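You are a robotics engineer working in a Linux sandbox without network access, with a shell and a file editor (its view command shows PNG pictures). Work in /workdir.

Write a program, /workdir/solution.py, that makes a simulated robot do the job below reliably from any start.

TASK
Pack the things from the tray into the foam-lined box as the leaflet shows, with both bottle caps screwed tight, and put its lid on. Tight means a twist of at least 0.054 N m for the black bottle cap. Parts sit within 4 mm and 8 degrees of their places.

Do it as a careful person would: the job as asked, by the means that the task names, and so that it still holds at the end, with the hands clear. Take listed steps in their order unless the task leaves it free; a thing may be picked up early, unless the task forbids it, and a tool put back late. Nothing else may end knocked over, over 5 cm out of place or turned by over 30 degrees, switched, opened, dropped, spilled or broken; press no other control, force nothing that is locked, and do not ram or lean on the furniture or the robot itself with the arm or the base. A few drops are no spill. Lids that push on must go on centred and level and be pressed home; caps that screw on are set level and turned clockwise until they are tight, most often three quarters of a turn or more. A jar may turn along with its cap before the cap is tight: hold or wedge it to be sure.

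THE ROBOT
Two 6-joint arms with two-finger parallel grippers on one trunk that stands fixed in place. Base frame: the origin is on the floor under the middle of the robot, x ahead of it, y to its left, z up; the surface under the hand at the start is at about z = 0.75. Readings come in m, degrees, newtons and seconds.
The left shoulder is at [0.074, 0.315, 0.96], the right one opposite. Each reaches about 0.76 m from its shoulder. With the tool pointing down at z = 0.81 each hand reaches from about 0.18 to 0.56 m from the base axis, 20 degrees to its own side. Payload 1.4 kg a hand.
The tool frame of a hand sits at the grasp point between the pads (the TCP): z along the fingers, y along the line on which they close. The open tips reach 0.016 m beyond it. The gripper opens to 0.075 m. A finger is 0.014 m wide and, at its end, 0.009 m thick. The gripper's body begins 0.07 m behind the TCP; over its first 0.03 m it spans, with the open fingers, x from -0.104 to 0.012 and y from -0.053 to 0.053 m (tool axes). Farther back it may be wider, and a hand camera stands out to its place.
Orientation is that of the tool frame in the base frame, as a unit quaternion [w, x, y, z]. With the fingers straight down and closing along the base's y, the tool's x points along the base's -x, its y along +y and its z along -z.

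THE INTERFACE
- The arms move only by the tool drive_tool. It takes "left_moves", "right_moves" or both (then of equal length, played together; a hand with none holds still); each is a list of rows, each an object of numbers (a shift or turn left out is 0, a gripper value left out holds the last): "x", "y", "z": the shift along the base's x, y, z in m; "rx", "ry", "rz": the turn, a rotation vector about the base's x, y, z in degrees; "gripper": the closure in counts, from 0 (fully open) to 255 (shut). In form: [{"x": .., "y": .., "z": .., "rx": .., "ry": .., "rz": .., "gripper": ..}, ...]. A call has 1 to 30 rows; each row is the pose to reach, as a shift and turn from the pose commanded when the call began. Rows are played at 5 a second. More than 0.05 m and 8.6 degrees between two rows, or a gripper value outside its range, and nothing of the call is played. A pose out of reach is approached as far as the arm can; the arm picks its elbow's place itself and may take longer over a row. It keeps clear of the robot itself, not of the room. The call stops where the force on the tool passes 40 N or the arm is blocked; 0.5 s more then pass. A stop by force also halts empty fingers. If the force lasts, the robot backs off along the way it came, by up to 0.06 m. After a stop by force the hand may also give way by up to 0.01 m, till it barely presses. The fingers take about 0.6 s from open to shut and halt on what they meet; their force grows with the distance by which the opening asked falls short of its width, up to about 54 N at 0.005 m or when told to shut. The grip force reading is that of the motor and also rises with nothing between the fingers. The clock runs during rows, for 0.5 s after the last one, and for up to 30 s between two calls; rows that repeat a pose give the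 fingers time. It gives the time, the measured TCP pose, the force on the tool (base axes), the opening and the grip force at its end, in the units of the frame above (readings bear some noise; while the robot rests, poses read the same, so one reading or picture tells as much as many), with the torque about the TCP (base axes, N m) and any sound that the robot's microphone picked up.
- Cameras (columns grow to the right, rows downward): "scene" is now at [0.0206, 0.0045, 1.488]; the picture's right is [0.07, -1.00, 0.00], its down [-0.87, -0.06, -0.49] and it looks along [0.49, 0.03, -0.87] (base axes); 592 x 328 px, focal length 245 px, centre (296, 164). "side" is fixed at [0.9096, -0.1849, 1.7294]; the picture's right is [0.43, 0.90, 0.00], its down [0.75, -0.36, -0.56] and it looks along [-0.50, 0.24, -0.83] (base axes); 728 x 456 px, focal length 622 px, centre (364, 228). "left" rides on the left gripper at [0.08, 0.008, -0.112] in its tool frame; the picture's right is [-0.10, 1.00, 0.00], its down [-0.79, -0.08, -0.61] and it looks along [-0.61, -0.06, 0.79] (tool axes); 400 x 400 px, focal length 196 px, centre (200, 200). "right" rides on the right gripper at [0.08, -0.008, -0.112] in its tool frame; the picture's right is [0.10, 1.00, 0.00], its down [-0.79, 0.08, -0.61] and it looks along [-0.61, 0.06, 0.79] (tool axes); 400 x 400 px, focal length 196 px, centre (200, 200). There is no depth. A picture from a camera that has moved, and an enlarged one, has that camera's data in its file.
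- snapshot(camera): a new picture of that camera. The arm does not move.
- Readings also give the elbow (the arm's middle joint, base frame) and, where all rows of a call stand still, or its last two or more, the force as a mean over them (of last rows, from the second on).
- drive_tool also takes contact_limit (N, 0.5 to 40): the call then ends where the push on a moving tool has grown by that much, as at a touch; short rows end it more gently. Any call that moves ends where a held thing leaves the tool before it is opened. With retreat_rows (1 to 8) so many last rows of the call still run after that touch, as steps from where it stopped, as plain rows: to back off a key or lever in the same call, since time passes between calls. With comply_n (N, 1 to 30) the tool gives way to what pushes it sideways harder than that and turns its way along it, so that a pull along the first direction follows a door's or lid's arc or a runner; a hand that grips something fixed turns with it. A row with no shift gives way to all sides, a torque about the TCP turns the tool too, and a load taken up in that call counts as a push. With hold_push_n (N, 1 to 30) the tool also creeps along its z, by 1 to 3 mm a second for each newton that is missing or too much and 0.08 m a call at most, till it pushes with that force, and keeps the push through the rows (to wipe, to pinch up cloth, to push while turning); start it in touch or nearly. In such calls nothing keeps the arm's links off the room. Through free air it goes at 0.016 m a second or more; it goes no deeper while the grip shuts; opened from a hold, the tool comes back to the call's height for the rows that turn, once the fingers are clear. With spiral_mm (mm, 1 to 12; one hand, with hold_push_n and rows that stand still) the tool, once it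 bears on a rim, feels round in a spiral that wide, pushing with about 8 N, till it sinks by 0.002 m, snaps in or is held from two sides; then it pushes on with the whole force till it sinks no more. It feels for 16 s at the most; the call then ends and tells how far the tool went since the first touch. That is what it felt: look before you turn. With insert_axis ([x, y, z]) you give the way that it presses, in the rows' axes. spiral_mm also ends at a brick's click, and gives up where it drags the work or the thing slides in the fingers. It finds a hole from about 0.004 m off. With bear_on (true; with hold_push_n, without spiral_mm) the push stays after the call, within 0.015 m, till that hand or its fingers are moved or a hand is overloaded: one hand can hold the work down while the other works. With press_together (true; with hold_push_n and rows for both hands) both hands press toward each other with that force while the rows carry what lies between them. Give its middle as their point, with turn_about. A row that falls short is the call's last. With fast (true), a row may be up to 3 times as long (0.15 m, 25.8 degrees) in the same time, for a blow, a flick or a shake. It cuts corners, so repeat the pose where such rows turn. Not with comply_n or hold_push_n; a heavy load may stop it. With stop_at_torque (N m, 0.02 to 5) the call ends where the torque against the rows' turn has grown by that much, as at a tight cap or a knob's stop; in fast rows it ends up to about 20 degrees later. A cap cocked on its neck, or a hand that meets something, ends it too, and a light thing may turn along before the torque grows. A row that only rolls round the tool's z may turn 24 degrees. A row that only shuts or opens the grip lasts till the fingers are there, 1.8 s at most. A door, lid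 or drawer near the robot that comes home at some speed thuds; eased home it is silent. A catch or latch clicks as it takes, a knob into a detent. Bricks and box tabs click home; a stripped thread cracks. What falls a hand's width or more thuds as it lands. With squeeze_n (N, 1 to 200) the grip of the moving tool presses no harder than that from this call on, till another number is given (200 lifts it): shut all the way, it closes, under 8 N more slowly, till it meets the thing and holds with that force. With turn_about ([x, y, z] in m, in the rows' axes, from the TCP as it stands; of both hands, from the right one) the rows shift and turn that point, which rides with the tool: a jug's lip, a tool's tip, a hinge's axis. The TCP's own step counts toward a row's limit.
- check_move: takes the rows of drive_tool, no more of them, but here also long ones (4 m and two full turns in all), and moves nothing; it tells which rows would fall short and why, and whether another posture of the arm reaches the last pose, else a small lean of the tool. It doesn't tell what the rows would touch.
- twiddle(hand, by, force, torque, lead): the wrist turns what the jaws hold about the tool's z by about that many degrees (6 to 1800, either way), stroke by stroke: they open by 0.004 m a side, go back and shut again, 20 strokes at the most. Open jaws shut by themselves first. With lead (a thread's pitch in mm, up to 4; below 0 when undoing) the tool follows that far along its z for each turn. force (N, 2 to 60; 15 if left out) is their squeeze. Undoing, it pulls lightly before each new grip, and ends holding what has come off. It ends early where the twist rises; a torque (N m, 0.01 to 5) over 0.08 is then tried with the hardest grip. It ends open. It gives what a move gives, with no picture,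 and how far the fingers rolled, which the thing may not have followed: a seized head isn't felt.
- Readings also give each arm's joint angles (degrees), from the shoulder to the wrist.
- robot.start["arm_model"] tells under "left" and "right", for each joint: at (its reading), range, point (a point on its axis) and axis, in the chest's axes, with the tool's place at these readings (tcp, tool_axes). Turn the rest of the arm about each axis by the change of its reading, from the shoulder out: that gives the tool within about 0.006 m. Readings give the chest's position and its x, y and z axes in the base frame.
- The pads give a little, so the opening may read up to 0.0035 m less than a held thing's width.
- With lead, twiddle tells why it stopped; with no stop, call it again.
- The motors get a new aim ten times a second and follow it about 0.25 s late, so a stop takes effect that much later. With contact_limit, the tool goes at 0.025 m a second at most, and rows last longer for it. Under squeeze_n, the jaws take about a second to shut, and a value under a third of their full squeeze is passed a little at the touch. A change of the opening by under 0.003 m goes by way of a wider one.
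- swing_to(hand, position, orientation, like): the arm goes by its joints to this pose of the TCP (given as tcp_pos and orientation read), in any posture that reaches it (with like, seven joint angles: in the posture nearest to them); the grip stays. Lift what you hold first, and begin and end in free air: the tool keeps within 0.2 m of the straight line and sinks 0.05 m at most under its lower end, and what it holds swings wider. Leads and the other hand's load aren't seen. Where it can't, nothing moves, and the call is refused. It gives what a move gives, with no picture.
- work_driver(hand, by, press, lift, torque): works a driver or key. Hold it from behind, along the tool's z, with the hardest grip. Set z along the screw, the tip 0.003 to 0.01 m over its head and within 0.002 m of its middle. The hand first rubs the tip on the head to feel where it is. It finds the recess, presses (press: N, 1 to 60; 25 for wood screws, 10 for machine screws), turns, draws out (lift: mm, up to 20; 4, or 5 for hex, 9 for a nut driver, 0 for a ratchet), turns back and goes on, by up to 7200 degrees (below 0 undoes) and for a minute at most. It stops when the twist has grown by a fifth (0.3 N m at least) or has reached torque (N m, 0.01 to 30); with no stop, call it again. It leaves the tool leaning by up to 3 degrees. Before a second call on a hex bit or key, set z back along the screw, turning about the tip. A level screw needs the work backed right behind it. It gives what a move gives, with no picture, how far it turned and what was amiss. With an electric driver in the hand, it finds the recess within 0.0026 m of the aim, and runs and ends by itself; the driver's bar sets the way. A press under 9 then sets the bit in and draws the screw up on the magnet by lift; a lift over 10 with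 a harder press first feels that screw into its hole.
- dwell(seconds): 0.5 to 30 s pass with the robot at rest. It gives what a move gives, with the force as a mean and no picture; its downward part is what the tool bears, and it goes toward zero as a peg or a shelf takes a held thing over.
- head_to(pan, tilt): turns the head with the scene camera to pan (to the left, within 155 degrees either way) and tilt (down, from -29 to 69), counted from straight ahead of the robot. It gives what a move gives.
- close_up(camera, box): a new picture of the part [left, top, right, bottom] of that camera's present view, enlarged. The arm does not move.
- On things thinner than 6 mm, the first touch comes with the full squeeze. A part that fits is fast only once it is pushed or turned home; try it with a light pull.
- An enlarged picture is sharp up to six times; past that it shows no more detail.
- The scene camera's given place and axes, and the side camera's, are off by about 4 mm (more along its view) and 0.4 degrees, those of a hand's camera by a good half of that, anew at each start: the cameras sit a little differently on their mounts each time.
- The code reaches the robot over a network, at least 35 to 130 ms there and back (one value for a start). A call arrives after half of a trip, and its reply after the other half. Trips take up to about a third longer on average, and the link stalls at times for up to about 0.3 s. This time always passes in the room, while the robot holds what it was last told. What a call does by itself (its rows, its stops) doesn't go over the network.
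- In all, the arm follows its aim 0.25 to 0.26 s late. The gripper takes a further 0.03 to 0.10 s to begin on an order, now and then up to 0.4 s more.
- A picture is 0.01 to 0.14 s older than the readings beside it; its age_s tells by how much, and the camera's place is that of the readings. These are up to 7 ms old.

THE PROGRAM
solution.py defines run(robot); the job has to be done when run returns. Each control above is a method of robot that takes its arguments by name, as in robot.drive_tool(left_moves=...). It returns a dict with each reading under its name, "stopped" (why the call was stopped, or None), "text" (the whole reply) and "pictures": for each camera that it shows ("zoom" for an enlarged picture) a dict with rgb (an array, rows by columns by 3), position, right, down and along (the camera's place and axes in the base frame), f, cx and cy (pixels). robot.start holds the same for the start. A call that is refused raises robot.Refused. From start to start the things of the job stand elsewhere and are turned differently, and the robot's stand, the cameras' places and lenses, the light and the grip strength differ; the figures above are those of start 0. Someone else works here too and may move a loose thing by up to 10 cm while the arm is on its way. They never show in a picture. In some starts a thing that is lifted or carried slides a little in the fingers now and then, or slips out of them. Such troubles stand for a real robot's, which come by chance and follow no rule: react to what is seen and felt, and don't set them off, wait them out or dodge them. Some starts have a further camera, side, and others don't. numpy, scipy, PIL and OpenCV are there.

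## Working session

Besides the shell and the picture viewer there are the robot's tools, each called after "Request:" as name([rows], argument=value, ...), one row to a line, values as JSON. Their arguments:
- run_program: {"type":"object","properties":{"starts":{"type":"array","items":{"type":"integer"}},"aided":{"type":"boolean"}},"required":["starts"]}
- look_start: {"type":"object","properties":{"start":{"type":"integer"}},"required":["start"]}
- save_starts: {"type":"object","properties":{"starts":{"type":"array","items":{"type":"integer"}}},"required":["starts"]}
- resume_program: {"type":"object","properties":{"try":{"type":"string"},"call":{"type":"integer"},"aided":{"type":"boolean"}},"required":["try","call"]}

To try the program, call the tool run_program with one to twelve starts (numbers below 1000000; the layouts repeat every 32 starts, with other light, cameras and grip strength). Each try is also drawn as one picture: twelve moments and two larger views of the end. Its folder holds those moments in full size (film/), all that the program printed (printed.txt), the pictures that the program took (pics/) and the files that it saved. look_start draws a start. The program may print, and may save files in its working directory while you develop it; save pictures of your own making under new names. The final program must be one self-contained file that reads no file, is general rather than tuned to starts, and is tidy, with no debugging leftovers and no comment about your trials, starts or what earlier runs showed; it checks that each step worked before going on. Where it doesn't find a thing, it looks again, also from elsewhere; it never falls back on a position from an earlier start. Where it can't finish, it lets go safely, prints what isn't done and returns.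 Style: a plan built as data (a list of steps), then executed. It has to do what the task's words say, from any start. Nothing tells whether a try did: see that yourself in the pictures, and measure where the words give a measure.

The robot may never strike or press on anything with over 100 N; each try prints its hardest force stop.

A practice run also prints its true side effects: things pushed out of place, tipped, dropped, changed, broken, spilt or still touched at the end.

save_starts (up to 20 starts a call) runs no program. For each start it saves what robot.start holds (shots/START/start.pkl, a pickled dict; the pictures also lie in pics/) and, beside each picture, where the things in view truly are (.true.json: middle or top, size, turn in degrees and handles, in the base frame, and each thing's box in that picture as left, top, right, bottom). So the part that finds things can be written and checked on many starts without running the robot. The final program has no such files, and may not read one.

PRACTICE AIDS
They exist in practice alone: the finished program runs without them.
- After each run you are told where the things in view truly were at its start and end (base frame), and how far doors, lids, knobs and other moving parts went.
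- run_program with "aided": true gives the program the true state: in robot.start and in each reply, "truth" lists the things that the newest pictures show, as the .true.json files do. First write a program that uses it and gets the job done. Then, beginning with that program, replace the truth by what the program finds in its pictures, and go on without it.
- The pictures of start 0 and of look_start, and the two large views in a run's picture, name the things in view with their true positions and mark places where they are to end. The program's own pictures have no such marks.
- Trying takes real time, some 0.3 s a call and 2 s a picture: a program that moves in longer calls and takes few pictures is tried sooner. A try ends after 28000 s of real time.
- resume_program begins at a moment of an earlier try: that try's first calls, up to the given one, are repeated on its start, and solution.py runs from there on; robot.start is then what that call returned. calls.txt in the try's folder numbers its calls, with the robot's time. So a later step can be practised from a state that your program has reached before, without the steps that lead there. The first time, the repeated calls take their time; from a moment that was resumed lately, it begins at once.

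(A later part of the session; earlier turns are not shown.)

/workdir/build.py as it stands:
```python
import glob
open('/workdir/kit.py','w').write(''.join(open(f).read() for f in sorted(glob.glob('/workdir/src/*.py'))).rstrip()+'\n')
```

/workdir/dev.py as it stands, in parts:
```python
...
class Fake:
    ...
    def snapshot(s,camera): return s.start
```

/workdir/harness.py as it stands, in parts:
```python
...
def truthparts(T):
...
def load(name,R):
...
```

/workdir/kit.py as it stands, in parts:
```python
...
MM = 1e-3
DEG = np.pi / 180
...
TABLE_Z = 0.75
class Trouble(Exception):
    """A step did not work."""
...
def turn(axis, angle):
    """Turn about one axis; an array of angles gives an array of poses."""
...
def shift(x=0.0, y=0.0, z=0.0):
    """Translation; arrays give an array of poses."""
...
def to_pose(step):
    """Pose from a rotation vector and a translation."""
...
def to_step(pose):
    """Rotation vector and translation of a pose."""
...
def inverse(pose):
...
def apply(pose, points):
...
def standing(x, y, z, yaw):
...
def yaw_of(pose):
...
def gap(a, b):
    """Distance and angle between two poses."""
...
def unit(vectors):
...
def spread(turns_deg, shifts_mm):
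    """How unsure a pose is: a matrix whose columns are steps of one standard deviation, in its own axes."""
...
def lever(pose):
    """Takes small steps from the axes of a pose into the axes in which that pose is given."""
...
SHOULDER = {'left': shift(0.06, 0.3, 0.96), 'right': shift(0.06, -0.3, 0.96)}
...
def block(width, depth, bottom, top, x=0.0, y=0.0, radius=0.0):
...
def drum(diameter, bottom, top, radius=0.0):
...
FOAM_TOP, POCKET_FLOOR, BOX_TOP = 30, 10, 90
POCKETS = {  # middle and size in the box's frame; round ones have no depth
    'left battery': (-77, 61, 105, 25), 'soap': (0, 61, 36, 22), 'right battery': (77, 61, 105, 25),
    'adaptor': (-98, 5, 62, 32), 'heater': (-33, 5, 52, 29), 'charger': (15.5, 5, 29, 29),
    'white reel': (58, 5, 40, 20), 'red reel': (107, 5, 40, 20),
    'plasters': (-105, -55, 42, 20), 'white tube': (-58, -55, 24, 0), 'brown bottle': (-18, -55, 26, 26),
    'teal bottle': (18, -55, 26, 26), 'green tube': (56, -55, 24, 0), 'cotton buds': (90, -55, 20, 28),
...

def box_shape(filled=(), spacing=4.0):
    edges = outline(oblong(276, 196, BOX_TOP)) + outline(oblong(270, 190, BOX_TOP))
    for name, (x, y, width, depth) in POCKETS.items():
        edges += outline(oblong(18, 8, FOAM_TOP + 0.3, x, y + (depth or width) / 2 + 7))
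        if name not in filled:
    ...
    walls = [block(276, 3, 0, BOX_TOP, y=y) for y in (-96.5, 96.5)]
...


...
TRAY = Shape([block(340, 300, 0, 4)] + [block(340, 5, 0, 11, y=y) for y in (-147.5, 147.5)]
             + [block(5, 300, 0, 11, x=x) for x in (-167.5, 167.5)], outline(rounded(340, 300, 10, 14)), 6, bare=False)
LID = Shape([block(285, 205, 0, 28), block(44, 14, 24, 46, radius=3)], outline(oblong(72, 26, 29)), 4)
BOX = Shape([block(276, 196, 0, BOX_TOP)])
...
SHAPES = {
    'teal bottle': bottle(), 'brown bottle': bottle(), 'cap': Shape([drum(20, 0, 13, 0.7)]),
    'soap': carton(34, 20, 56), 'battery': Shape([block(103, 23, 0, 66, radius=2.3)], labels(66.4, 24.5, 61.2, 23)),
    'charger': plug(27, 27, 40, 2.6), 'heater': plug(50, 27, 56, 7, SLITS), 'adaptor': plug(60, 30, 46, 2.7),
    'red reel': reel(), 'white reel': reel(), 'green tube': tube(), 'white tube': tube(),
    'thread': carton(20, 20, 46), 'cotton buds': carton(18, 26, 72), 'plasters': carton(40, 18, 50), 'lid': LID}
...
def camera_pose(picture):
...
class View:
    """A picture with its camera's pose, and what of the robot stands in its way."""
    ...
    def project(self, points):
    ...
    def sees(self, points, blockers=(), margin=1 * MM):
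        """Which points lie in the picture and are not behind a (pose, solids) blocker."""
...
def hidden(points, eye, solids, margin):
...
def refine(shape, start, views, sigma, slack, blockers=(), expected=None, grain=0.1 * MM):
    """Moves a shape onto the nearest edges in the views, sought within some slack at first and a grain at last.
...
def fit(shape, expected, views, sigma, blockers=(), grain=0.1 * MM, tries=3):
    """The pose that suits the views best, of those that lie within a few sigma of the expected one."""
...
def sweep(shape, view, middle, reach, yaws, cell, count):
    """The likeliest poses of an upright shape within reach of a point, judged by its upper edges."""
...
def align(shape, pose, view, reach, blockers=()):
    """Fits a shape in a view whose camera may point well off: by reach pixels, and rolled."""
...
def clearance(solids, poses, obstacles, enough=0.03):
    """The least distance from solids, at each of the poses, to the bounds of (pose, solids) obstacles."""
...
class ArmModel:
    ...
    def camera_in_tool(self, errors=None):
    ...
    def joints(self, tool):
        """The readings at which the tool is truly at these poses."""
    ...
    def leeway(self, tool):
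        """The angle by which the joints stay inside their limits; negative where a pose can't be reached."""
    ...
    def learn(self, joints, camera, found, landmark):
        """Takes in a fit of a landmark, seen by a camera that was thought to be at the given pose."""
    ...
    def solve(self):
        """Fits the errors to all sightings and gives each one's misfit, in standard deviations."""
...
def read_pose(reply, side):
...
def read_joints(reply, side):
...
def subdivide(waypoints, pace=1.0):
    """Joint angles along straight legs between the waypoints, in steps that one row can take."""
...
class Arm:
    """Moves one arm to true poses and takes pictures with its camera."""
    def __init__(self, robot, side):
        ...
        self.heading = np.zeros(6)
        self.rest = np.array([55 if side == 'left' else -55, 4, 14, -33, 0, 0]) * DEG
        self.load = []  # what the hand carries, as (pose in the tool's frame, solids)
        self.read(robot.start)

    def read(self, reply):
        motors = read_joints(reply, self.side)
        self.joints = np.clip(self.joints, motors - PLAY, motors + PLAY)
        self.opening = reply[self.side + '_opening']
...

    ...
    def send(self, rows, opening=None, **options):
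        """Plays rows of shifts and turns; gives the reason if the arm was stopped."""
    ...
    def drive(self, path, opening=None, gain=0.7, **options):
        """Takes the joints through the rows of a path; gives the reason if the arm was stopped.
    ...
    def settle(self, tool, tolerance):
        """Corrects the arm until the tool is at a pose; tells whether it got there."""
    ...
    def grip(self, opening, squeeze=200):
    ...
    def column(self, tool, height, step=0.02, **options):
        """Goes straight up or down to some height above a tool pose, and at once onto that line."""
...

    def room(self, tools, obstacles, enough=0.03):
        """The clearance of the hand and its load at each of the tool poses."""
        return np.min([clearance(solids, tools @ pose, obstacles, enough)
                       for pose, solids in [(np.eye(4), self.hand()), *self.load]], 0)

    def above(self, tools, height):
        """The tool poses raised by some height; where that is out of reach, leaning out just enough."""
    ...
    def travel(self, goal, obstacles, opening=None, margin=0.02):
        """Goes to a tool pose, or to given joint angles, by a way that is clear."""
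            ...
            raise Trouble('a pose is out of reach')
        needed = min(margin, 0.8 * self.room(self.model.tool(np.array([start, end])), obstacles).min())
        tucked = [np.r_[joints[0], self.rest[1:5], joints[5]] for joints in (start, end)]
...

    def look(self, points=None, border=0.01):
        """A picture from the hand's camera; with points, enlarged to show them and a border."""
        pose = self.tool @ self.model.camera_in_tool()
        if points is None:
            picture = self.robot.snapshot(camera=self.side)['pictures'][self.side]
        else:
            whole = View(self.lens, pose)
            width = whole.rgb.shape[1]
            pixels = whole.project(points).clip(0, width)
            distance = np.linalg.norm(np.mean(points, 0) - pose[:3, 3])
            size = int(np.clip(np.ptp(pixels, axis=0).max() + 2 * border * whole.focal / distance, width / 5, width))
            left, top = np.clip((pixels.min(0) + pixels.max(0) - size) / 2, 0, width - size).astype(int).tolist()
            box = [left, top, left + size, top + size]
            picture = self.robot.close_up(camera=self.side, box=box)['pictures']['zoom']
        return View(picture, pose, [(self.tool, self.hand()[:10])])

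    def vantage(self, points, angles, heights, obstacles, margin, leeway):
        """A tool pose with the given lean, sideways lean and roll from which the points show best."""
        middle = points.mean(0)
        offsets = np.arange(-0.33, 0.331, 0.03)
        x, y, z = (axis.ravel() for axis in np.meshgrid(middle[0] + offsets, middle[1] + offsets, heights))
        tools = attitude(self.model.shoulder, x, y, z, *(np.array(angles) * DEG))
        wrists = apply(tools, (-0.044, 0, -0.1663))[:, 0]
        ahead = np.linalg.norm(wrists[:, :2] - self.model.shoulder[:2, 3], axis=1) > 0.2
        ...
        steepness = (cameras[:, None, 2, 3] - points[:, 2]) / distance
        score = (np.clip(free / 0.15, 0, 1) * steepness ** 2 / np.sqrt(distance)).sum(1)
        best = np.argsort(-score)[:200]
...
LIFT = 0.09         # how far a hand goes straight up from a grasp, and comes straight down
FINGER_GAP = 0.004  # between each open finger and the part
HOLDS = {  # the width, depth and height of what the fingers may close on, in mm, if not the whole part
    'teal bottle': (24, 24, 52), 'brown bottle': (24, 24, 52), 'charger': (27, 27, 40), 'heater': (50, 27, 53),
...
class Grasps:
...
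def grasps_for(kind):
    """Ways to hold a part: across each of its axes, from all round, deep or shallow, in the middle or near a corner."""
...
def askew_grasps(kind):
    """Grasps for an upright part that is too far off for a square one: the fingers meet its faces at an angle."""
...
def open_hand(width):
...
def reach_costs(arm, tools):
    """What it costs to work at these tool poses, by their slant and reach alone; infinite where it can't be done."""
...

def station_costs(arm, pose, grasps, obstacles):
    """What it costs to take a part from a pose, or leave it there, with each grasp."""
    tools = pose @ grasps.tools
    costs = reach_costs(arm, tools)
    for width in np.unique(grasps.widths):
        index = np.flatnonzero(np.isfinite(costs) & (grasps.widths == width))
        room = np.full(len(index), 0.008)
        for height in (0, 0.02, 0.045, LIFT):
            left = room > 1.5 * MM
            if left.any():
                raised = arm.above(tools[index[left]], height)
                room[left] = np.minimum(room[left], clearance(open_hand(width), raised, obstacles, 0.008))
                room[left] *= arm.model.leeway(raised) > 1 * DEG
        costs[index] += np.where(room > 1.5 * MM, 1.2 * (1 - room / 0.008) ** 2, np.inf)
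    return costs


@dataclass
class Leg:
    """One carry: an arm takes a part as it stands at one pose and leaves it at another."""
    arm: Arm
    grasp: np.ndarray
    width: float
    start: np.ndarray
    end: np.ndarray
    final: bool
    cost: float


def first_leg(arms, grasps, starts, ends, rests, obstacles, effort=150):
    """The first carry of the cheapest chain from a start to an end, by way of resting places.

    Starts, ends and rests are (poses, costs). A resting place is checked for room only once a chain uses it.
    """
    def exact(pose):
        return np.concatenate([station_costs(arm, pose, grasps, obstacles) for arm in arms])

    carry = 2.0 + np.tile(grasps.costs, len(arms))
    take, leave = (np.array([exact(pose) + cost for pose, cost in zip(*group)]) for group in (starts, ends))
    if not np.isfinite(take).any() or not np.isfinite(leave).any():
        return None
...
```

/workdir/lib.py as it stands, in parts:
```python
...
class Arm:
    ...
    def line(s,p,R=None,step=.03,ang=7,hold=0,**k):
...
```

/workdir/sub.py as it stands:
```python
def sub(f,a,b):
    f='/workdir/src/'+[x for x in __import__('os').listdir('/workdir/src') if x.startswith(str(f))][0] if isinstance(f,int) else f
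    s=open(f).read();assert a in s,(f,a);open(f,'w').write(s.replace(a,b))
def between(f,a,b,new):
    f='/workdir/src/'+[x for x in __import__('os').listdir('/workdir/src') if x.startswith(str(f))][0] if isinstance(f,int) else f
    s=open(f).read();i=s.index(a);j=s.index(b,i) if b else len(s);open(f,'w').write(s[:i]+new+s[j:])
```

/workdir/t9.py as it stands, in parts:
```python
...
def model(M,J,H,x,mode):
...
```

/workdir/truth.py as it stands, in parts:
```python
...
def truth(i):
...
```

View /workdir/v/a.png

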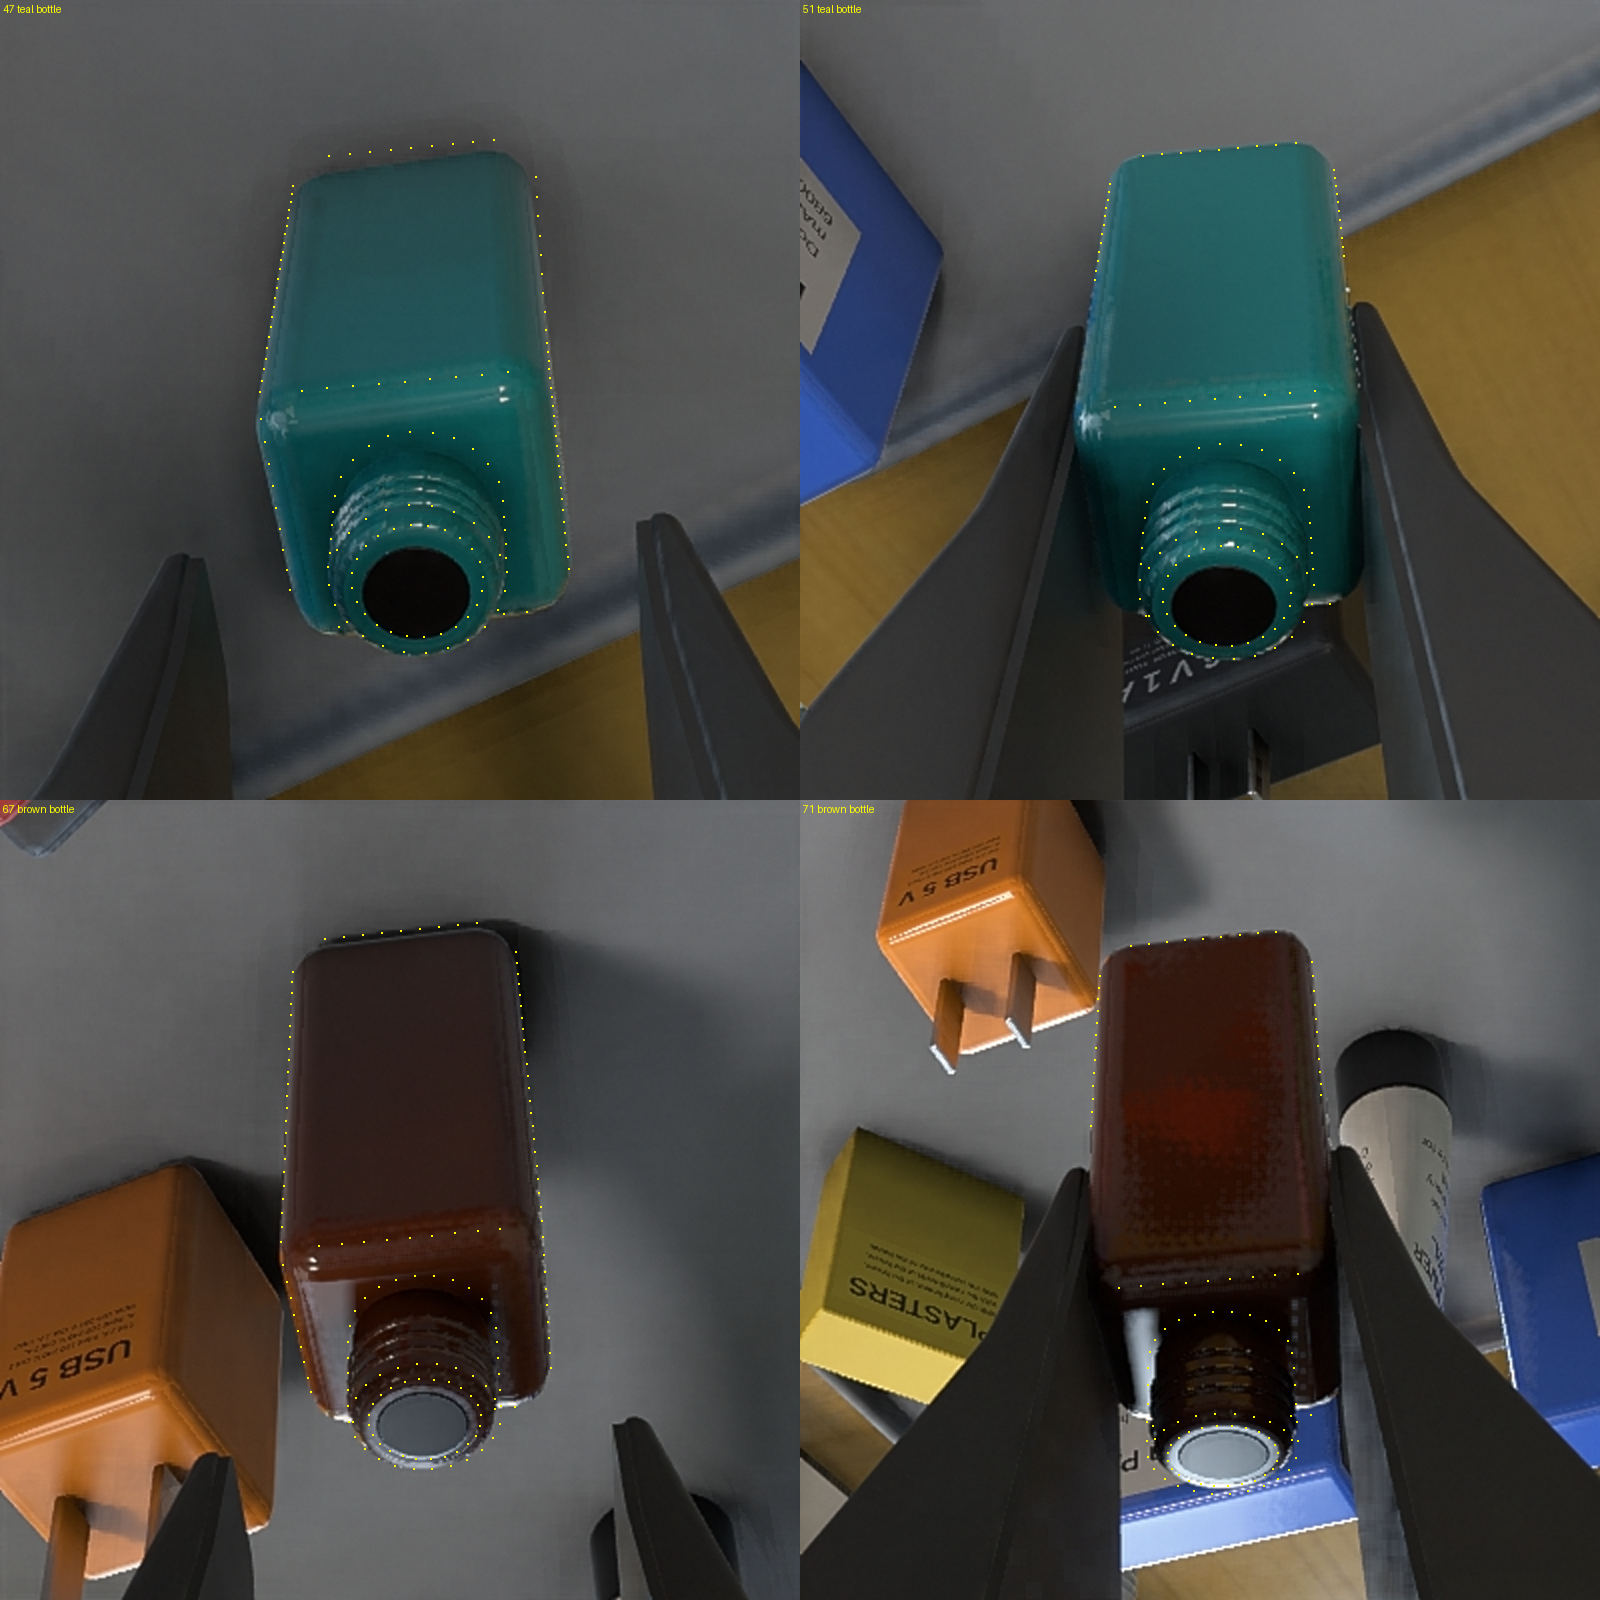

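```bash
cd /workdir; python - <<'E'
from sub import *
between(60,"def station_costs(",None,'''def station_costs(arm, pose, grasps, obstacles):
    """What it costs to take a part from a pose, or leave it there, with each grasp."""
    tools = pose @ grasps.tools
    costs = reach_costs(arm, tools)
    for width in np.unique(grasps.widths):
        index = np.flatnonzero(np.isfinite(costs) & (grasps.widths == width))
        room = np.full(len(index), 0.009)
        for height in (0, 0.012, 0.028, 0.05, LIFT):
            left = room > LEAST_ROOM
            if left.any():
                raised = arm.above(tools[index[left]], height)
                room[left] = np.minimum(room[left], clearance(open_hand(width), raised, obstacles, 0.009))
                room[left] *= arm.model.leeway(raised) > 1 * DEG
        costs[index] += np.where(room > LEAST_ROOM, 2.5 * (1 - room / 0.009) ** 2, np.inf)
    for tool in arm.mishaps:
        costs += 3 * np.exp(-((tools - tool)[:, :3] ** 2).sum(1) @ [8, 8, 8, 2000])
    return costs


@dataclass
class Leg:
    """One carry: an arm takes a part by a grasp and leaves it at its place or, if not final, at a resting place."""
    arm: Arm
    grasp: np.ndarray
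    width: float
    end: np.ndarray
    final: bool
    cost: float


def first_leg(arms, grasps, take, leave, ends, rests, obstacles, direct):
    """The first carry of the cheapest chain of carries that ends at one of the ends.

    Take and leave (for each end) are the costs for each arm and grasp. The resting places come as poses and costs,
    and are checked for room only once a chain uses them.
    """
    carry = CARRY_COST + np.tile(grasps.costs, len(arms))
    if not np.isfinite(take).any() or not np.isfinite(leave).any():
        return None
    stops, checked = np.full((1, len(carry)), np.inf), set()
    if not direct or (take + carry + leave.min(0)).min() > 2.1 * CARRY_COST:
        poses, prices = rests()
        stops = np.concatenate([reach_costs(arm, poses[:, None] @ grasps.tools) for arm in arms], 1)
        stops = np.vstack([stops + prices[:, None] / 2, np.full(len(carry), np.inf)]).astype(np.float32)
    for _ in range(250):
        levels = [carry + leave.min(0)]  # what is still to pay with a part in hand and so many stops ahead
        totals = [take + levels[0] + (0 if direct else np.inf)]
        while len(levels) < 4 and np.min(totals) > 1.1 * CARRY_COST * (len(levels) + 1):
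            levels.append(carry + (stops + (stops + levels[-1]).min(1)[:, None]).min(0))
            totals.append(take + levels[-1])
        count, first = np.unravel_index(np.argmin(totals), np.shape(totals))
        if not np.isfinite(totals[count][first]):
            return None
        chain, held = [], first
        for level in levels[:count][::-1]:
            chain.append(int((stops[:, held] + (stops + level).min(1)).argmin()))
            held = (stops[chain[-1]] + level).argmin()
        if checked.issuperset(chain):
            arm, index = divmod(first, len(grasps.tools))
            end = poses[chain[0]] if chain else ends[leave[:, first].argmin()]
            return Leg(arms[arm], grasps.tools[index], grasps.widths[index], end, not chain, totals[count][first])
        for k in set(chain) - checked:
            stops[k] = np.concatenate([station_costs(arm, poses[k], grasps, obstacles) for arm in arms]) + prices[k] / 2
            checked.add(k)
    return None


def postures(shape):
    """The ways in which a part can rest on a flat surface, upright first."""
    result = []
    for tip in (np.eye(4), turn(X, np.pi / 2), turn(Y, np.pi / 2)):
        corners = np.vstack([apply(tip, solid.corners) - [0, 0, solid.radius] for solid in shape.solids])
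        result.append(shift(*-apply(tip, shape.middle)[0, :2], -corners[:, 2].min()) @ tip)
    return result


def resting_places(shape, surface, half, obstacles, upright):
    """Free poses on a level surface of the given half sizes, and what each costs for being near other things."""
    xs, ys = (axis.ravel() for axis in np.meshgrid(*(np.linspace(0.012 - side, side - 0.012, 21) for side in half)))
    places = surface @ shift(xs, ys)
    free = clearance([drum(2, 9, 60)], places, obstacles, 0.07)
    kept = []
    for i in np.argsort(-free.round(3) - 0.1 * np.hypot(xs, ys), kind='stable'):
        if free[i] > 0.02 and all(np.hypot(xs[i] - xs[k], ys[i] - ys[k]) > 0.03 for k in kept):
            kept.append(i)
    poses = np.concatenate([(places[kept][:, None] @ turn(Z, np.arange(0, 360 if k else 180, 15) * DEG) @ posture)
                            .reshape(-1, 4, 4) for k, posture in enumerate(postures(shape)[:1 if upright else 3])])
    room = clearance([block(*shape.size[:2] / MM, 0, shape.size[Z] / MM)], poses, obstacles, 0.04)
    good = (abs(apply(inverse(surface) @ poses, shape.corners)[..., :2]) < half).all((1, 2)) & (room > 0.012)
    return poses[good], 1.5 * (1 - room[good] / 0.04) ** 2


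def squared(held, shape, part):
    """How a shape sits in the tool's frame once the fingers have centred it and turned it part of the way square."""
    pads = np.array([0, 0, 0.01])
    across = held[:3, abs(held[Y, :3]).argmax()]
    across = across * np.sign(across[Y])
    offset = across * (across @ (apply(held, shape.middle)[0] - pads))
    twist = unit(np.cross(across, [0, 1, 0])) * np.arccos(min(across[Y], 1))
    return shift(*pads) @ to_pose(np.r_[twist * part, 0, 0, 0]) @ shift(*-pads - offset) @ held


''')
sub(60,"HOLDS = {  #","LEAST_ROOM = 0.002  # between the hand and anything else\nCARRY_COST = 2.0\nHOLDS = {  #")
sub(55,"        self.load = []  # what the hand carries, as (pose in the tool's frame, solids)\n","        self.part = self.held = None    # what the hand carries, and its pose in the tool's frame\n        self.mishaps = []               # tool poses at which something went wrong\n")
between(55,"    def room(self","    def above(self",'''    def room(self, tools, obstacles, enough=0.03):
        """The clearance of the hand and its load at each of the tool poses."""
        room = clearance(self.hand(), tools, obstacles, enough)
        return np.minimum(room, clearance(self.part.shape.solids, tools @ self.held, obstacles, enough)) if self.part else room

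''')
between(55,"        needed = min(margin","    def look(self",'''        ends = self.model.tool(np.array([start, end]))
        tucked = [np.r_[joints[0], self.rest[1:5], joints[5]] for joints in (start, end)]
        ways = [[]]
        for height in (0.89, 0.92, 0.96):
            up, over = self.raised(start, height), self.raised(end, height)
            ways += [[up], [over], [up, over]]
        ways += [[up, tucked[0], over], [up, tucked[1], over], [up, *tucked, over]]
        rooms = self.room(ends, obstacles)
        for slope, way in itertools.product((0.15, 0), ways):
            tools = self.model.tool(subdivide([start, *way, end], 0.4))
            needed = 0.8 * rooms - 1 * MM + slope * np.linalg.norm(tools[:, None, :3, 3] - ends[:, :3, 3], axis=2)
            if (self.room(tools, obstacles, margin) >= np.minimum(needed.min(1), margin)).all():
                stopped = self.drive(subdivide([start, *way, end, end]), opening)
                if stopped:
                    raise Trouble(f'the {self.side} arm was stopped: {stopped}')
                return
        raise Trouble(f'the {self.side} arm has no clear way')

''')
between(55,"    def look(self","    def vantage(",'''    def look(self, points=None, border=0.01):
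        """A picture from the hand's camera, taken at rest; with points, enlarged to show them and a border."""
        for _ in range(3):
            pose = self.tool @ self.model.camera_in_tool()
            if points is None:
                picture = self.robot.snapshot(camera=self.side)['pictures'][self.side]
            else:
                picture = self.robot.close_up(camera=self.side, box=self.frame(pose, points, border))['pictures']['zoom']
            if gap(self.reading, camera_pose(picture) @ inverse(self.model.mount))[0] < 0.6 * MM:
                break
            self.send([np.zeros(6)])
        return View(picture, pose, [(self.tool, self.hand()[:10])])

    def frame(self, camera, points, border):
        whole = View(self.lens, camera)
        width = whole.rgb.shape[1]
        pixels = whole.project(points).clip(0, width)
        distance = np.linalg.norm(np.mean(points, 0) - camera[:3, 3])
        size = int(np.clip(np.ptp(pixels, axis=0).max() + 2 * border * whole.focal / distance, width / 5, width))
        left, top = np.clip((pixels.min(0) + pixels.max(0) - size) / 2, 0, width - size).astype(int).tolist()
        return [left, top, left + size, top + size]

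''')
sub(55,"        motors = read_joints(reply, self.side)\n","        motors, self.reading = read_joints(reply, self.side), read_pose(reply, self.side)\n")
sub(55,"obstacles, margin, leeway):","obstacles, margin, leeway, weights=1.0):")
sub(55,"steepness ** 2 / np.sqrt(distance)).sum(1)","steepness ** 2 / np.sqrt(distance) * weights).sum(1)")
E
cat > src/70_job.py <<'E'
# ---------------------------------------------------------------- what is where

CALIBRATION_ANGLES = [  # lean, sideways lean and roll of the tool, in degrees, for the left arm
    (15, 0, 0), (20, 12, -45), (15, -15, -90), (30, 15, -100), (35, -12, -30), (12, 18, 20), (30, -10, 60),
    (15, 12, 100), (8, -18, 85), (45, 0, 10)]
SURVEY_ANGLES = [(0, 0, 0), (10, 0, -90), (10, 0, 90), (25, 0, 0), (30, 0, -70), (30, 0, 70), (5, 0, -110),
                 (5, 0, 110), (40, 0, 20), (10, 0, -40), (10, 0, 40), (40, 0, -20)]


class Lost(Trouble):
    """Something is not where it was."""


@dataclass(eq=False)
class Part:
    kind: str
    pose: np.ndarray
    place: str = None   # the name of its place in the box, once it is there

    @property
    def shape(self):
        return SHAPES[self.kind]

    @property
    def body(self):
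        return self.pose, self.shape.solids

    @property
    def corners(self):
        return apply(self.pose, self.shape.corners)


class Bench:
    """The arms, and what is known of the things on the table."""

    def __init__(self, robot):
        self.robot = robot
        self.arms = {side: Arm(robot, side) for side in ('left', 'right')}
        self.box_shape = box_shape()
        self.box = self.tray = self.lid = None
        self.parts = []
        self.fixed = [(shift(0.5, 0, TABLE_Z), [block(1500, 2500, -100, 0)])]

    def scene(self):
        return View(self.robot.snapshot(camera='scene')['pictures']['scene'])

    def spot(self, shape, view, middle, reach, yaws):
        guesses = sweep(shape, view, (*middle, TABLE_Z), reach, np.array(yaws) * DEG, 4 * MM, 6)
        found = max((refine(shape, guess, [view], spread((0, 0, 5), (20, 20, 3)), 4 * MM) for guess in guesses),
                    key=lambda found: found.support)
        return standing(*found.pose[:2, 3], TABLE_Z, yaw_of(found.pose)), found.support

    def find_furniture(self):
        view = self.scene()
        facing = np.arange(-125, -54, 2.5)
        self.box, support = self.spot(box_shape(spacing=6), view, (0.42, -0.05), (0.25, 0.35), [*facing, *facing + 180])
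        x, y = self.box[:2, 3]
        self.tray, _ = self.spot(TRAY, view, (x + 0.05, y + 0.33), (0.15, 0.13), np.arange(-15, 16, 1.5))
        self.lid, _ = self.spot(LID, view, (x, y - 0.35), (0.15, 0.15), facing)
        behind = apply(self.box, self.box_shape.points)[:, 0].max()
        leaflet = shift(behind, self.tray[1, 3] - 0.18, TABLE_Z) @ turn(Y, 25 * DEG)
        self.fixed += [(leaflet, [block(400, 500, 0, 320, x=200, y=-250)])]

    def obstacles(self, *without):
        furniture = [(self.box, self.box_shape.solids), (self.tray, TRAY.solids), (self.lid, LID.solids)]
        return self.fixed + furniture + [part.body for part in self.parts if part not in without]

    def surroundings(self, *without):
        """The obstacles for long moves, which keep above whatever may stand on the table unseen."""
        return self.obstacles(*without) + [(shift(0.5, 0, TABLE_Z), [block(1500, 2500, 0, 80)])]

    def park(self, *arms):
        for arm in arms:
            if abs(arm.joints - arm.rest).max() > 2 * DEG:
                arm.travel(arm.rest, self.surroundings())

    def call(self, arm):
        """Makes room for an arm."""
        self.park(*(other for other in self.arms.values() if other is not arm))
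        return arm

    def calibrate(self, side):
        arm = self.call(self.arms[side])
        mirror = np.array([1, 1, 1] if side == 'left' else [1, -1, -1])
        points = apply(self.box, [(x * MM, y * MM, FOAM_TOP * MM) for x, y, *_ in POCKETS.values()])
        for angles in CALIBRATION_ANGLES:
            doubt = 1 / (1 + len(arm.model.sightings))
            tool = arm.vantage(points, mirror * angles, 0.875 + 0.075 * doubt + np.array([0, 0.03, 0.06]),
                               self.surroundings(), 0.03 + 0.05 * doubt, (4 + 12 * doubt) * DEG)
            if tool is None:
                continue
            arm.travel(tool, self.surroundings(), opening=0, margin=0.03 + 0.03 * doubt)
            view = arm.look()
            found = align(self.box_shape, self.box, view, int(15 + 45 * doubt))
            if found.support > 0.55:
                arm.model.learn(arm.joints, view.pose, found, self.box)
                misfit = arm.model.solve()
        LOG('cal', arm.side, misfit.round(1))

    def tour(self, arm, points, count):
        """Pictures from several sides that between them show the points."""
        views, need = [], np.ones(len(points))
        for angles in SURVEY_ANGLES[:count]:
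            tool = arm.vantage(points, angles, [0.87, 0.9, 0.93], self.surroundings(), 0.025, 4 * DEG, need)
            if tool is not None:
                arm.travel(tool, self.surroundings(), opening=0)
                views.append(arm.look())
                near = np.linalg.norm(points - views[-1].pose[:3, 3], axis=1) < 0.36
                need[views[-1].sees(points) & near] *= 0.35
        return views

    def check_lid(self):
        views = self.tour(self.call(self.arms['right']), apply(self.lid, LID.corners[1::2] * [0.7, 0.7, 0.6]), 3)
        found = fit(LID, self.lid, views, spread((0.1, 0.1, 2), (10, 10, 1)))
        LOG('lid', round(found.support, 2), found.count, D(self.lid, found.pose))
        self.lid = found.pose

    def survey(self):
        xs, ys = np.meshgrid(np.linspace(-0.19, 0.29, 9), np.linspace(-0.16, 0.27, 8))
        views = self.tour(self.call(self.arms['left']), apply(self.tray, np.c_[xs.ravel(), ys.ravel(), 0 * xs.ravel() + 0.03]), 12)
        found = fit(TRAY, self.tray, views, spread((0.1, 0.1, 1), (10, 10, 1)))
        LOG('tray', round(found.support, 2), found.count, D(self.tray, found.pose))
        self.tray = found.pose

    def sight(self, arm, part, sigma, border=0.01):
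        """Looks at a part where it rests and brings its pose up to date."""
        view = arm.look(part.corners, border)
        level = lever(inverse(part.pose) @ shift(*part.pose[:3, 3]))
        found = fit(part.shape, part.pose, [view], level @ sigma, self.obstacles(part))
        LOG(' sight', round(found.support, 2), found.count, D(part.pose, found.pose))
        SHOW(view, part.shape, found.pose)
        if found.support < 0.45:
            raise Lost(f'the {part.kind} is not where it was')
        part.pose = found.pose
        return view

    def move_box(self, pose):
        for part in self.parts:
            if part.place:
                part.pose = pose @ inverse(self.box) @ part.pose
        self.box = pose

    def check_box(self, view, near, sigma):
        """Brings the box's pose up to date, as it shows around a pose near which the hand is to work."""
        shape = box_shape(frozenset(part.place for part in self.parts), 3)
        found = fit(shape, self.box, [view], lever(inverse(self.box) @ near) @ sigma, [part.body for part in self.parts])
        LOG(' box', round(found.support, 2), found.count, D(near, found.pose @ inverse(self.box) @ near))
        SHOW(view, shape, found.pose)
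        if found.count > 25 and found.support < 0.6:
            raise Lost('the box is not where it was')
        self.move_box(found.pose)


E
cat > src/75_work.py <<'E'
# ---------------------------------------------------------------- the work

SQUEEZE = 30  # N
POCKET_DEPTH = (FOAM_TOP - POCKET_FLOOR) * MM


def kind_for(place):
    return 'battery' if 'battery' in place else place


class Job(Bench):
    def seats(self, place):
        """The poses at which a part may be let go in its place, and what each costs."""
        x, y, *_ = POCKETS[place]
        poses = [shift(x * MM, y * MM, POCKET_FLOOR * MM + drop) @ turn(Z, yaw) for drop in (0, 0.007) for yaw in (0, np.pi)]
        return self.box @ np.array(poses), np.array([0, 0, 0.4, 0.4])

    def rests(self, part, keep_free):
        others = [other.body for other in self.parts if other is not part] + [(self.box, BOX.solids), *keep_free]
        others += [*self.fixed[1:], (self.lid, LID.solids[1:])]
        upright = part.pose[2, 2] > 0.7
        on_tray = resting_places(part.shape, self.tray @ shift(z=0.004), (0.157, 0.137), others, upright)
        on_lid = resting_places(part.shape, self.lid @ shift(z=0.028), (0.13, 0.09), others, upright)
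        return np.concatenate([on_tray[0], on_lid[0]]), np.r_[on_tray[1], on_lid[1] + 0.8]

    def plan(self, part, place, without=(), keep_free=()):
        """The next carry of a part toward its place or, if a hand holds it, the rest of this carry."""
        arms, grasps, obstacles = list(self.arms.values()), grasps_for(part.kind), self.obstacles(part, *without)
        holder = next((arm for arm in arms if arm.part is part), None)
        if holder:
            grasps = Grasps(np.concatenate([grasps.tools, [inverse(holder.held)]]), np.r_[grasps.widths, holder.opening],
                            np.r_[grasps.costs, 3])
            take = np.concatenate([np.r_[np.full(len(grasps.costs) - 1, np.inf), -3 if arm is holder else np.inf] for arm in arms])
        else:
            take = np.concatenate([station_costs(arm, part.pose, grasps, obstacles) for arm in arms])
        ends, prices = self.seats(place)
        leave = np.array([np.concatenate([station_costs(arm, end, grasps, obstacles) + price + 0.8 * self.blind(arm, end, grasps)
                                          for arm in arms]) for end, price in zip(ends, prices)])
        leg = first_leg(arms, grasps, take, leave, ends, lambda: self.rests(part, keep_free), obstacles, not keep_free)
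        cost = leg.cost if leg else np.inf
        if not holder and part.pose[2, 2] > 0.95 and take.min() > 0.7:
            askew = askew_grasps(part.kind)
            for arm in arms:
                costs = station_costs(arm, part.pose, askew, obstacles) + askew.costs + 2.5 * CARRY_COST + leave.min()
                if costs.min() < cost:
                    cost, best = costs.min(), costs.argmin()
                    leg = Leg(arm, askew.tools[best], askew.widths[best], None, False, cost)
        return leg

    def blind(self, arm, end, grasps):
        """For each grasp, whether a wall of the box would hide the place from the hand's camera."""
        mouth = inverse(self.box) @ shift(z=POCKET_DEPTH) @ end
        return hidden((mouth @ grasps.tools @ arm.model.mount)[:, :3, 3], mouth[:3, 3], self.box_shape.solids[:4], 0)

    def choose(self, places):
        """The next carry for one of the places: its part, its place and its leg."""
        for place in places:
            options = [(part, place, self.plan(part, place)) for part in self.loose(kind_for(place))]
            options = [option for option in options if option[2]]
            if options:
                return min(options, key=lambda option: option[2].cost)
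        for place in places:
            for part in self.loose(kind_for(place)):
                option = self.clear_way(part, place)
                if option:
                    return option
        raise Trouble(f'no way was found to pack the {places[0]}')

    def loose(self, kind=None):
        return [part for part in self.parts if not part.place and kind in (None, part.kind)]

    def clear_way(self, part, place):
        """A carry that takes away one of the loose parts that keep the hand from this one."""
        near = sorted(set(self.loose()) - {part}, key=lambda other: np.linalg.norm(other.pose[:3, 3] - part.pose[:3, 3]))
        for without in [*([other] for other in near[:6]), *itertools.combinations(near[:5], 2), near]:
            leg = self.plan(part, place, without)
            if leg is None:
                continue
            hand = [(leg.arm.above(part.pose @ leg.grasp, height), open_hand(leg.width)) for height in (0, 0.03)]
            for other in without:
                if clearance(other.shape.solids, other.pose, hand)[0] < 0.006:
                    home = next(name for name in POCKETS if kind_for(name) == other.kind and not self.filled(name))
                    aside = self.plan(other, home, keep_free=hand)
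                    if aside:
                        return other, home, aside
        return None

    def filled(self, place):
        return any(part.place == place for part in self.parts)

    def pack(self, *places):
        for _ in range(10 * len(places)):
            waiting = [place for place in places if not self.filled(place)]
            if not waiting:
                return
            self.carry(*self.choose(waiting))

    def carry(self, part, place, leg):
        arm = self.call(leg.arm)
        t = part.pose @ leg.grasp
        LOG(place, arm.side, 'final' if leg.final else 'askew' if leg.end is None else 'rest', 'cost %.1f slant %.0f tilt %.0f' % (leg.cost, np.arccos(np.clip(-t[2, 2], -1, 1)) / DEG, np.arcsin(t[2, 1]) / DEG), leg.grasp[:3, 3] / MM, leg.grasp[:3, 1])
        self.pick(arm, part, leg)
        arrived = False
        for _ in range(5):
            if not self.still_fits(arm, leg):
                leg, arrived = self.plan(part, place), False
                if leg is None:
                    raise Trouble(f'there is no place to put the {part.kind}')
                LOG(' replanned', leg.final, leg.cost)
            if arrived:
                break
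            arm.travel(arm.above(leg.end @ inverse(arm.held), LIFT), self.surroundings(part))
            arm.settle(arm.above(leg.end @ inverse(arm.held), LIFT), 0.004)
            part.pose, before = arm.tool @ arm.held, self.box
            view = arm.look(np.vstack([part.corners, leg.end[:3, 3]]), 0.07)
            self.check_hold(arm, view)
            if leg.final:
                self.check_box(view, leg.end, spread(0.5, (4, 4, 2)))
                leg.end = self.box @ inverse(before) @ leg.end
            arrived = True
        if leg.final:
            self.insert(arm, place, inverse(self.box) @ leg.end)
        else:
            self.set_down(arm, leg.end)

    def still_fits(self, arm, leg):
        """Whether the part can be left at the leg's end as it now sits in the fingers."""
        hold = Grasps(inverse(arm.held)[None], np.array([arm.opening]), np.zeros(1))
        return leg.end is not None and station_costs(arm, leg.end, hold, self.obstacles(arm.part))[0] < np.inf

    def pick(self, arm, part, leg):
        arm.travel(arm.above(part.pose @ leg.grasp, LIFT), self.surroundings(), leg.width + 2 * FINGER_GAP)
        self.sight(arm, part, spread((0.3, 0.3, 3), (4, 4, 1)), 0.02)
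        arm.column(part.pose @ leg.grasp, 0.03)
        arm.settle(arm.above(part.pose @ leg.grasp, 0.03), 0.002)
        self.sight(arm, part, spread((0.3, 0.3, 1), (1, 1, 0.7)))
        tool = part.pose @ leg.grasp
        arm.column(tool, 0, 0.01, gain=0)
        LOG(' down', D(tool, arm.tool), arm.force)
        if gap(tool, arm.tool)[0] > 0.005 or not arm.settle(tool, 0.0015):
            arm.mishaps.append(tool)
            raise Trouble(f'the fingers did not get round the {part.kind}')
        self.sight(arm, part, spread(0.3, 0.5))
        loose = inverse(arm.tool) @ part.pose
        arm.grip(0, SQUEEZE)
        LOG(' grip', arm.opening, leg.width, D(tool, arm.tool), arm.force)
        if arm.opening < 0.008:
            arm.mishaps.append(tool)
            raise Lost(f'the fingers missed the {part.kind}')
        arm.part, arm.held = part, squared(loose, part.shape, 1)
        arm.taken = [squared(loose, part.shape, share) for share in ((1, 0.7, 0.4, 0) if leg.end is None else (1,))]
        tool = arm.tool
        arm.column(tool, 0.02, 0.01)
        arm.column(tool, LIFT)
        arm.settle(arm.above(tool, LIFT), 0.004)
        self.check_hold(arm, arm.look(apply(arm.tool @ arm.held, part.shape.corners), 0.02))
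        LOG(' opening', arm.opening)

    def check_hold(self, arm, view):
        """Brings up to date how a part sits in the fingers."""
        part, walls = arm.part, [(self.box, self.box_shape.solids[:4])]
        if arm.opening < 0.008:
            raise Lost(f'the {part.kind} has slipped out of the fingers')

        def near(held, turns, shifts):
            return fit(part.shape, arm.tool @ held, [view], lever(inverse(held)) @ spread(turns, shifts), walls)

        if len(arm.taken) > 1:
            fits = [near(held, 3, 2) for held in arm.taken]
            LOG(' askew', [(round(f.support, 2), D(arm.taken[0], inverse(arm.tool) @ f.pose)) for f in fits], D(arm.taken[0], arm.taken[-1]))
            arm.taken = [inverse(arm.tool) @ max(fits, key=lambda found: found.support).pose]
        found, slid = near(arm.taken[0], 0.8, 0.7), near(arm.taken[0], (1, 6, 1), (4, 0.7, 4))
        LOG(' hold', round(found.support, 2), round(slid.support, 2), found.count, D(arm.taken[0], inverse(arm.tool) @ found.pose), D(arm.taken[0], inverse(arm.tool) @ slid.pose))
        if slid.support > found.support + 0.07:
            found, arm.taken = slid, [inverse(arm.tool) @ slid.pose]
        SHOW(view, part.shape, found.pose)
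        part.pose, arm.held = found.pose, inverse(arm.tool) @ found.pose

    def insert(self, arm, place, seat):
        part = arm.part
        mouth = seat.copy()
        mouth[2, 3] = FOAM_TOP * MM

        def hover(height):
            arm.column(self.box @ mouth @ inverse(arm.held), height)
            arm.settle(arm.above(self.box @ mouth @ inverse(arm.held), height), 0.0006 + 0.1 * height)

        def measure():
            part.pose = arm.tool @ arm.held
            view = arm.look(np.vstack([part.corners, apply(self.box @ mouth, part.shape.corners[::2])]), 0.03)
            self.check_hold(arm, view)
            self.check_box(view, self.box @ mouth, spread(0.3, 1.5))
            LOG(' at', D(self.box @ mouth, part.pose))

        hover(0.012)
        for nudge in [(0, 0), (0, 0), (1, 0), (-1, 0), (0, 1), (0, -1)]:
            measure()
            hover(0.003)
            arm.column(self.box @ seat @ shift(*np.array(nudge) * MM) @ inverse(arm.held), 0, 0.006, gain=0)
            LOG(' in', D(self.box @ mouth, arm.tool @ arm.held), arm.force)
            if (inverse(self.box @ mouth) @ arm.tool @ arm.held)[2, 3] < -0.006:
                break
            arm.column(self.box @ mouth @ inverse(arm.held), 0.005, gain=0)
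        else:
            arm.mishaps.append(self.box @ seat @ inverse(arm.held))
            raise Trouble(f'the {part.kind} does not go into its pocket')
        self.release(arm)
        part.pose = self.box @ mouth @ shift(z=-POCKET_DEPTH)
        view = self.sight(arm, part, spread(1.5, (1, 1, 2)), 0.03)
        self.check_box(view, part.pose, spread(0.3, 1.5))
        LOG(' seated', D(self.box @ mouth @ shift(z=-POCKET_DEPTH), part.pose))
        part.pose, part.place = self.box @ mouth @ shift(z=-POCKET_DEPTH), place

    def release(self, arm):
        tool = arm.tool
        arm.grip(arm.opening + 2 * FINGER_GAP + 1 * MM)
        arm.part = None
        arm.column(tool, 0.025, 0.01)
        arm.column(tool, LIFT)
        arm.settle(arm.above(tool, LIFT), 0.004)

    def set_down(self, arm, pose):
        part, tool = arm.part, pose @ inverse(arm.held)
        arm.column(tool, 0.008)
        arm.settle(arm.above(tool, 0.008), 0.0015)
        arm.column(tool, -0.004, 0.004, gain=0)
        LOG(' set down', D(pose, arm.tool @ arm.held), arm.force)
        self.release(arm)
        part.pose = pose
        self.sight(arm, part, spread((0.3, 0.3, 3), (3, 3, 1)), 0.02)


def LOG(*words):
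    pass


def SHOW(*words):
    pass


def D(a, b):
    step = to_step(inverse(a) @ b)
    return '[%.1f %.1f %.1f | %.1f %.1f %.1f]' % (*step[3:] / MM, *step[:3] / DEG)


def TEXT(text):
    return [line for line in text.split('\n') if not line.startswith(('left_', 'right_', 'chest', 't:', 'right joints', 'left joints'))]
E
python - <<'E'
from sub import *
sub(30,"def box_shape(filled=()","@cache\ndef box_shape(filled=()")
E
python build.py; cat > t17.py <<'E'
from dev import *
from harness import truthparts
ORDER=[['teal bottle','brown bottle'],['soap','left battery','right battery'],['charger','adaptor','heater'],['red reel','white reel'],['green tube','white tube'],['thread','plasters','cotton buds']]
def mkjob(i):
    s=pickle.load(open(f'shots/{i}/start.pkl','rb'));job=Job(Fake(s));job.find_furniture();T=truth(i);b=[t for t in T if 'box' in t['name']][0]
    job.box=standing(*b['centre'][:2],.75,b['yaw']*DEG);job.parts=truthparts(T);return job
def sim(job,order=ORDER):
    o=[];n=0
    for step in order:
        for it in range(30):
            wait=[p for p in step if not job.filled(p)]
            if not wait: break
            try: part,place,leg=job.choose(wait)
            except Trouble:
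                place=wait[0];p=job.loose(kind_for(place))[0];d=p.pose[:2,3]-SHOULDER['left'][:2,3];goal=job.seats(place)[0][0];g=grasps_for(p.kind);O=job.obstacles(p)
                c=lambda pose,O,g=g:''.join(' %d'%np.isfinite(station_costs(a,pose,g,O)).sum() for a in job.arms.values())
                o.append('!!%s(take%s/free%s/askew%s/leave%s; d %.2f)'%(place,c(p.pose,O),c(p.pose,job.fixed),c(p.pose,job.fixed,askew_grasps(p.kind)),c(goal,O),np.hypot(*d)));p.pose=goal;p.place=place;continue
            tag='';n+=1;cost=leg.cost
            if leg.end is None:
                a=leg.arm;a.part=part;a.held=squared(inverse(leg.grasp),part.shape,.5);a.opening=leg.width-.006;leg=job.plan(part,place);a.part=None;tag='~'
                if leg is None: o.append('!!noplace '+place);part.pose=job.seats(place)[0][0];part.place=place;continue
            if place not in step: tag+='aside'
            if not leg.final: tag+='>lid' if leg.end[2,3]>.775 and leg.end[1,3]<job.box[1,3] else '>'
            if tag or cost>4.5: o.append('%s%s%s%.0f'%(place[:1]+place.split()[-1][:4],leg.arm.side[0].upper(),tag,cost))
            part.pose=leg.end
            if leg.final: part.place=place;part.pose=job.seats(place)[0][0]
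        else: o.append('!!loop')
    return n,' '.join(o)
if __name__=='__main__':
  for i in map(int,sys.argv[1:]):
    job=mkjob(i);t0=time.process_time();n,o=sim(job)
    print(i,'%.0fs'%(time.process_time()-t0),n,o,flush=True)
E
(timeout 570 python t17.py $(seq 0 15) > o1.txt 2>&1 & timeout 570 python t17.py $(seq 16 31) > o2.txt 2>&1; wait); cat o1.txt o2.txt
```

```text
0 11s 17 rbattL~>5 rbattL5 tthreL>lid7
1 9s 17 rbattL>6 tthreL>6
2 24s 29 ssoapL>5 lbattL~>7 lbattR>lid6 rbattL~>7 rbattR>lid6 ccharL>6 aadapL>7 hheatL~>7 rreelL>5 wreelL>7 wreelL>4 gtubeL>5 tthreL>8 tthreR>lid6
3 26s 24 tbottL~>8 ssoapL~>6 lbattL~>6 lbattR5 rbattL~>6 rbattR5 ccharL>5 rreelL>4 wreelL>4 gtubeL~>6 tthreL>5
4 15s 20 lbattL~>6 rbattL~>6 rbattR>lid6 ccharL5 rreelL>4 tthreL>6
5 22s 26 tbottL>5 ssoapL>5 lbattL~>7 lbattL>5 rbattL~>6 rbattL>5 aadapL>5 hheatL~>10 rreelL>4 wreelL~>7 cbudsL>4
6 14s 16 !!right battery(take 0 0/free 9 0/askew 0 0/leave 0 5; d 0.49) wreelL~>6 tthreL>lid8
7 23s 21 ssoapL>5 lbattL>5 rbattL~>6 rbattR>lid6 hheatL~>6 tthreL>lid8
8 12s 18 rbattL5 hheatL>5 wreelL~>7 tthreL>lid7
9 15s 19 rbattL>lid7 hheatL~>6 wreelL>5 tthreL>5
10 14s 19 lbattL>5 rbattL>6 rreelL>4 wreelL>5
11 22s 26 ssoapL>4 lbattL~>6 lbattR5 rbattL~>6 rbattR5 ccharL>5 aadapL>5 hheatL~>7 rreelL>4 wreelL>5 gtubeL>4 tthreL>5 cbudsL>4
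12 9s 17 rbattL>5 tthreL>6
13 11s 18 rbattL~>6 rbattR>lid6 wreelL5 tthreL>6
14 12s 17 rbattL~>6 rbattL5 tthreL>6
15 12s 18 rbattL~>6 rbattL5 wtubeL~>5 tthreL>6
16 15s 19 lbattL~>6 rbattL~>6 rreelL>5 wreelL5 tthreL>lid8
17 9s 17 rbattL>5 tthreL>7
18 10s 17 rbattL>lid7 tthreL>6
19 14s 19 lbattL6 rbattL~>7 rbattR>lid5 wreelL~>6 tthreL>6
20 16s 22 lbattL~>6 rbattL~>6 rbattL>lid7 aadapL>5 hheatL>6 wreelL~>8 tthreL>lid8
21 12s 16 rbattL5 tthreL>6
22 9s 16 rbattL5 tthreL>lid7
23 10s 16 rbattL5 wreelL5 tthreL>6
24 10s 18 lbattL~>6 rbattL~>lid8 tthreL>lid7
25 12s 19 rbattL~>6 rbattR>lid6 wreelL>5 tthreL>7 tthreR5
26 9s 17 rbattL>5 tthreL>5
27 12s 19 ssoapL>5 lbattL6 rbattL~>6 rbattR>lid6 tthreL>5
28 16s 21 lbattL~>6 rbattL~>6 aadapL>5 hheatL~>6 rreelL>5 tthreL>lid7
29 19s 22 lbattL~>6 lbattR5 rbattL~>7 ccharL~>6 aadapL5 rreelL>5 wreelL>5 tthreL>7 tthreR5 pplasL>4
30 16s 21 tbottL5 lbattL~>7 rbattL~>7 rbattL>lid8 aadapL>5 hheatL>5 tthreL>lid8
31 13s 18 bbottL~>5 lbattL6 rbattL>7 rbattR5 rreelL>4
```

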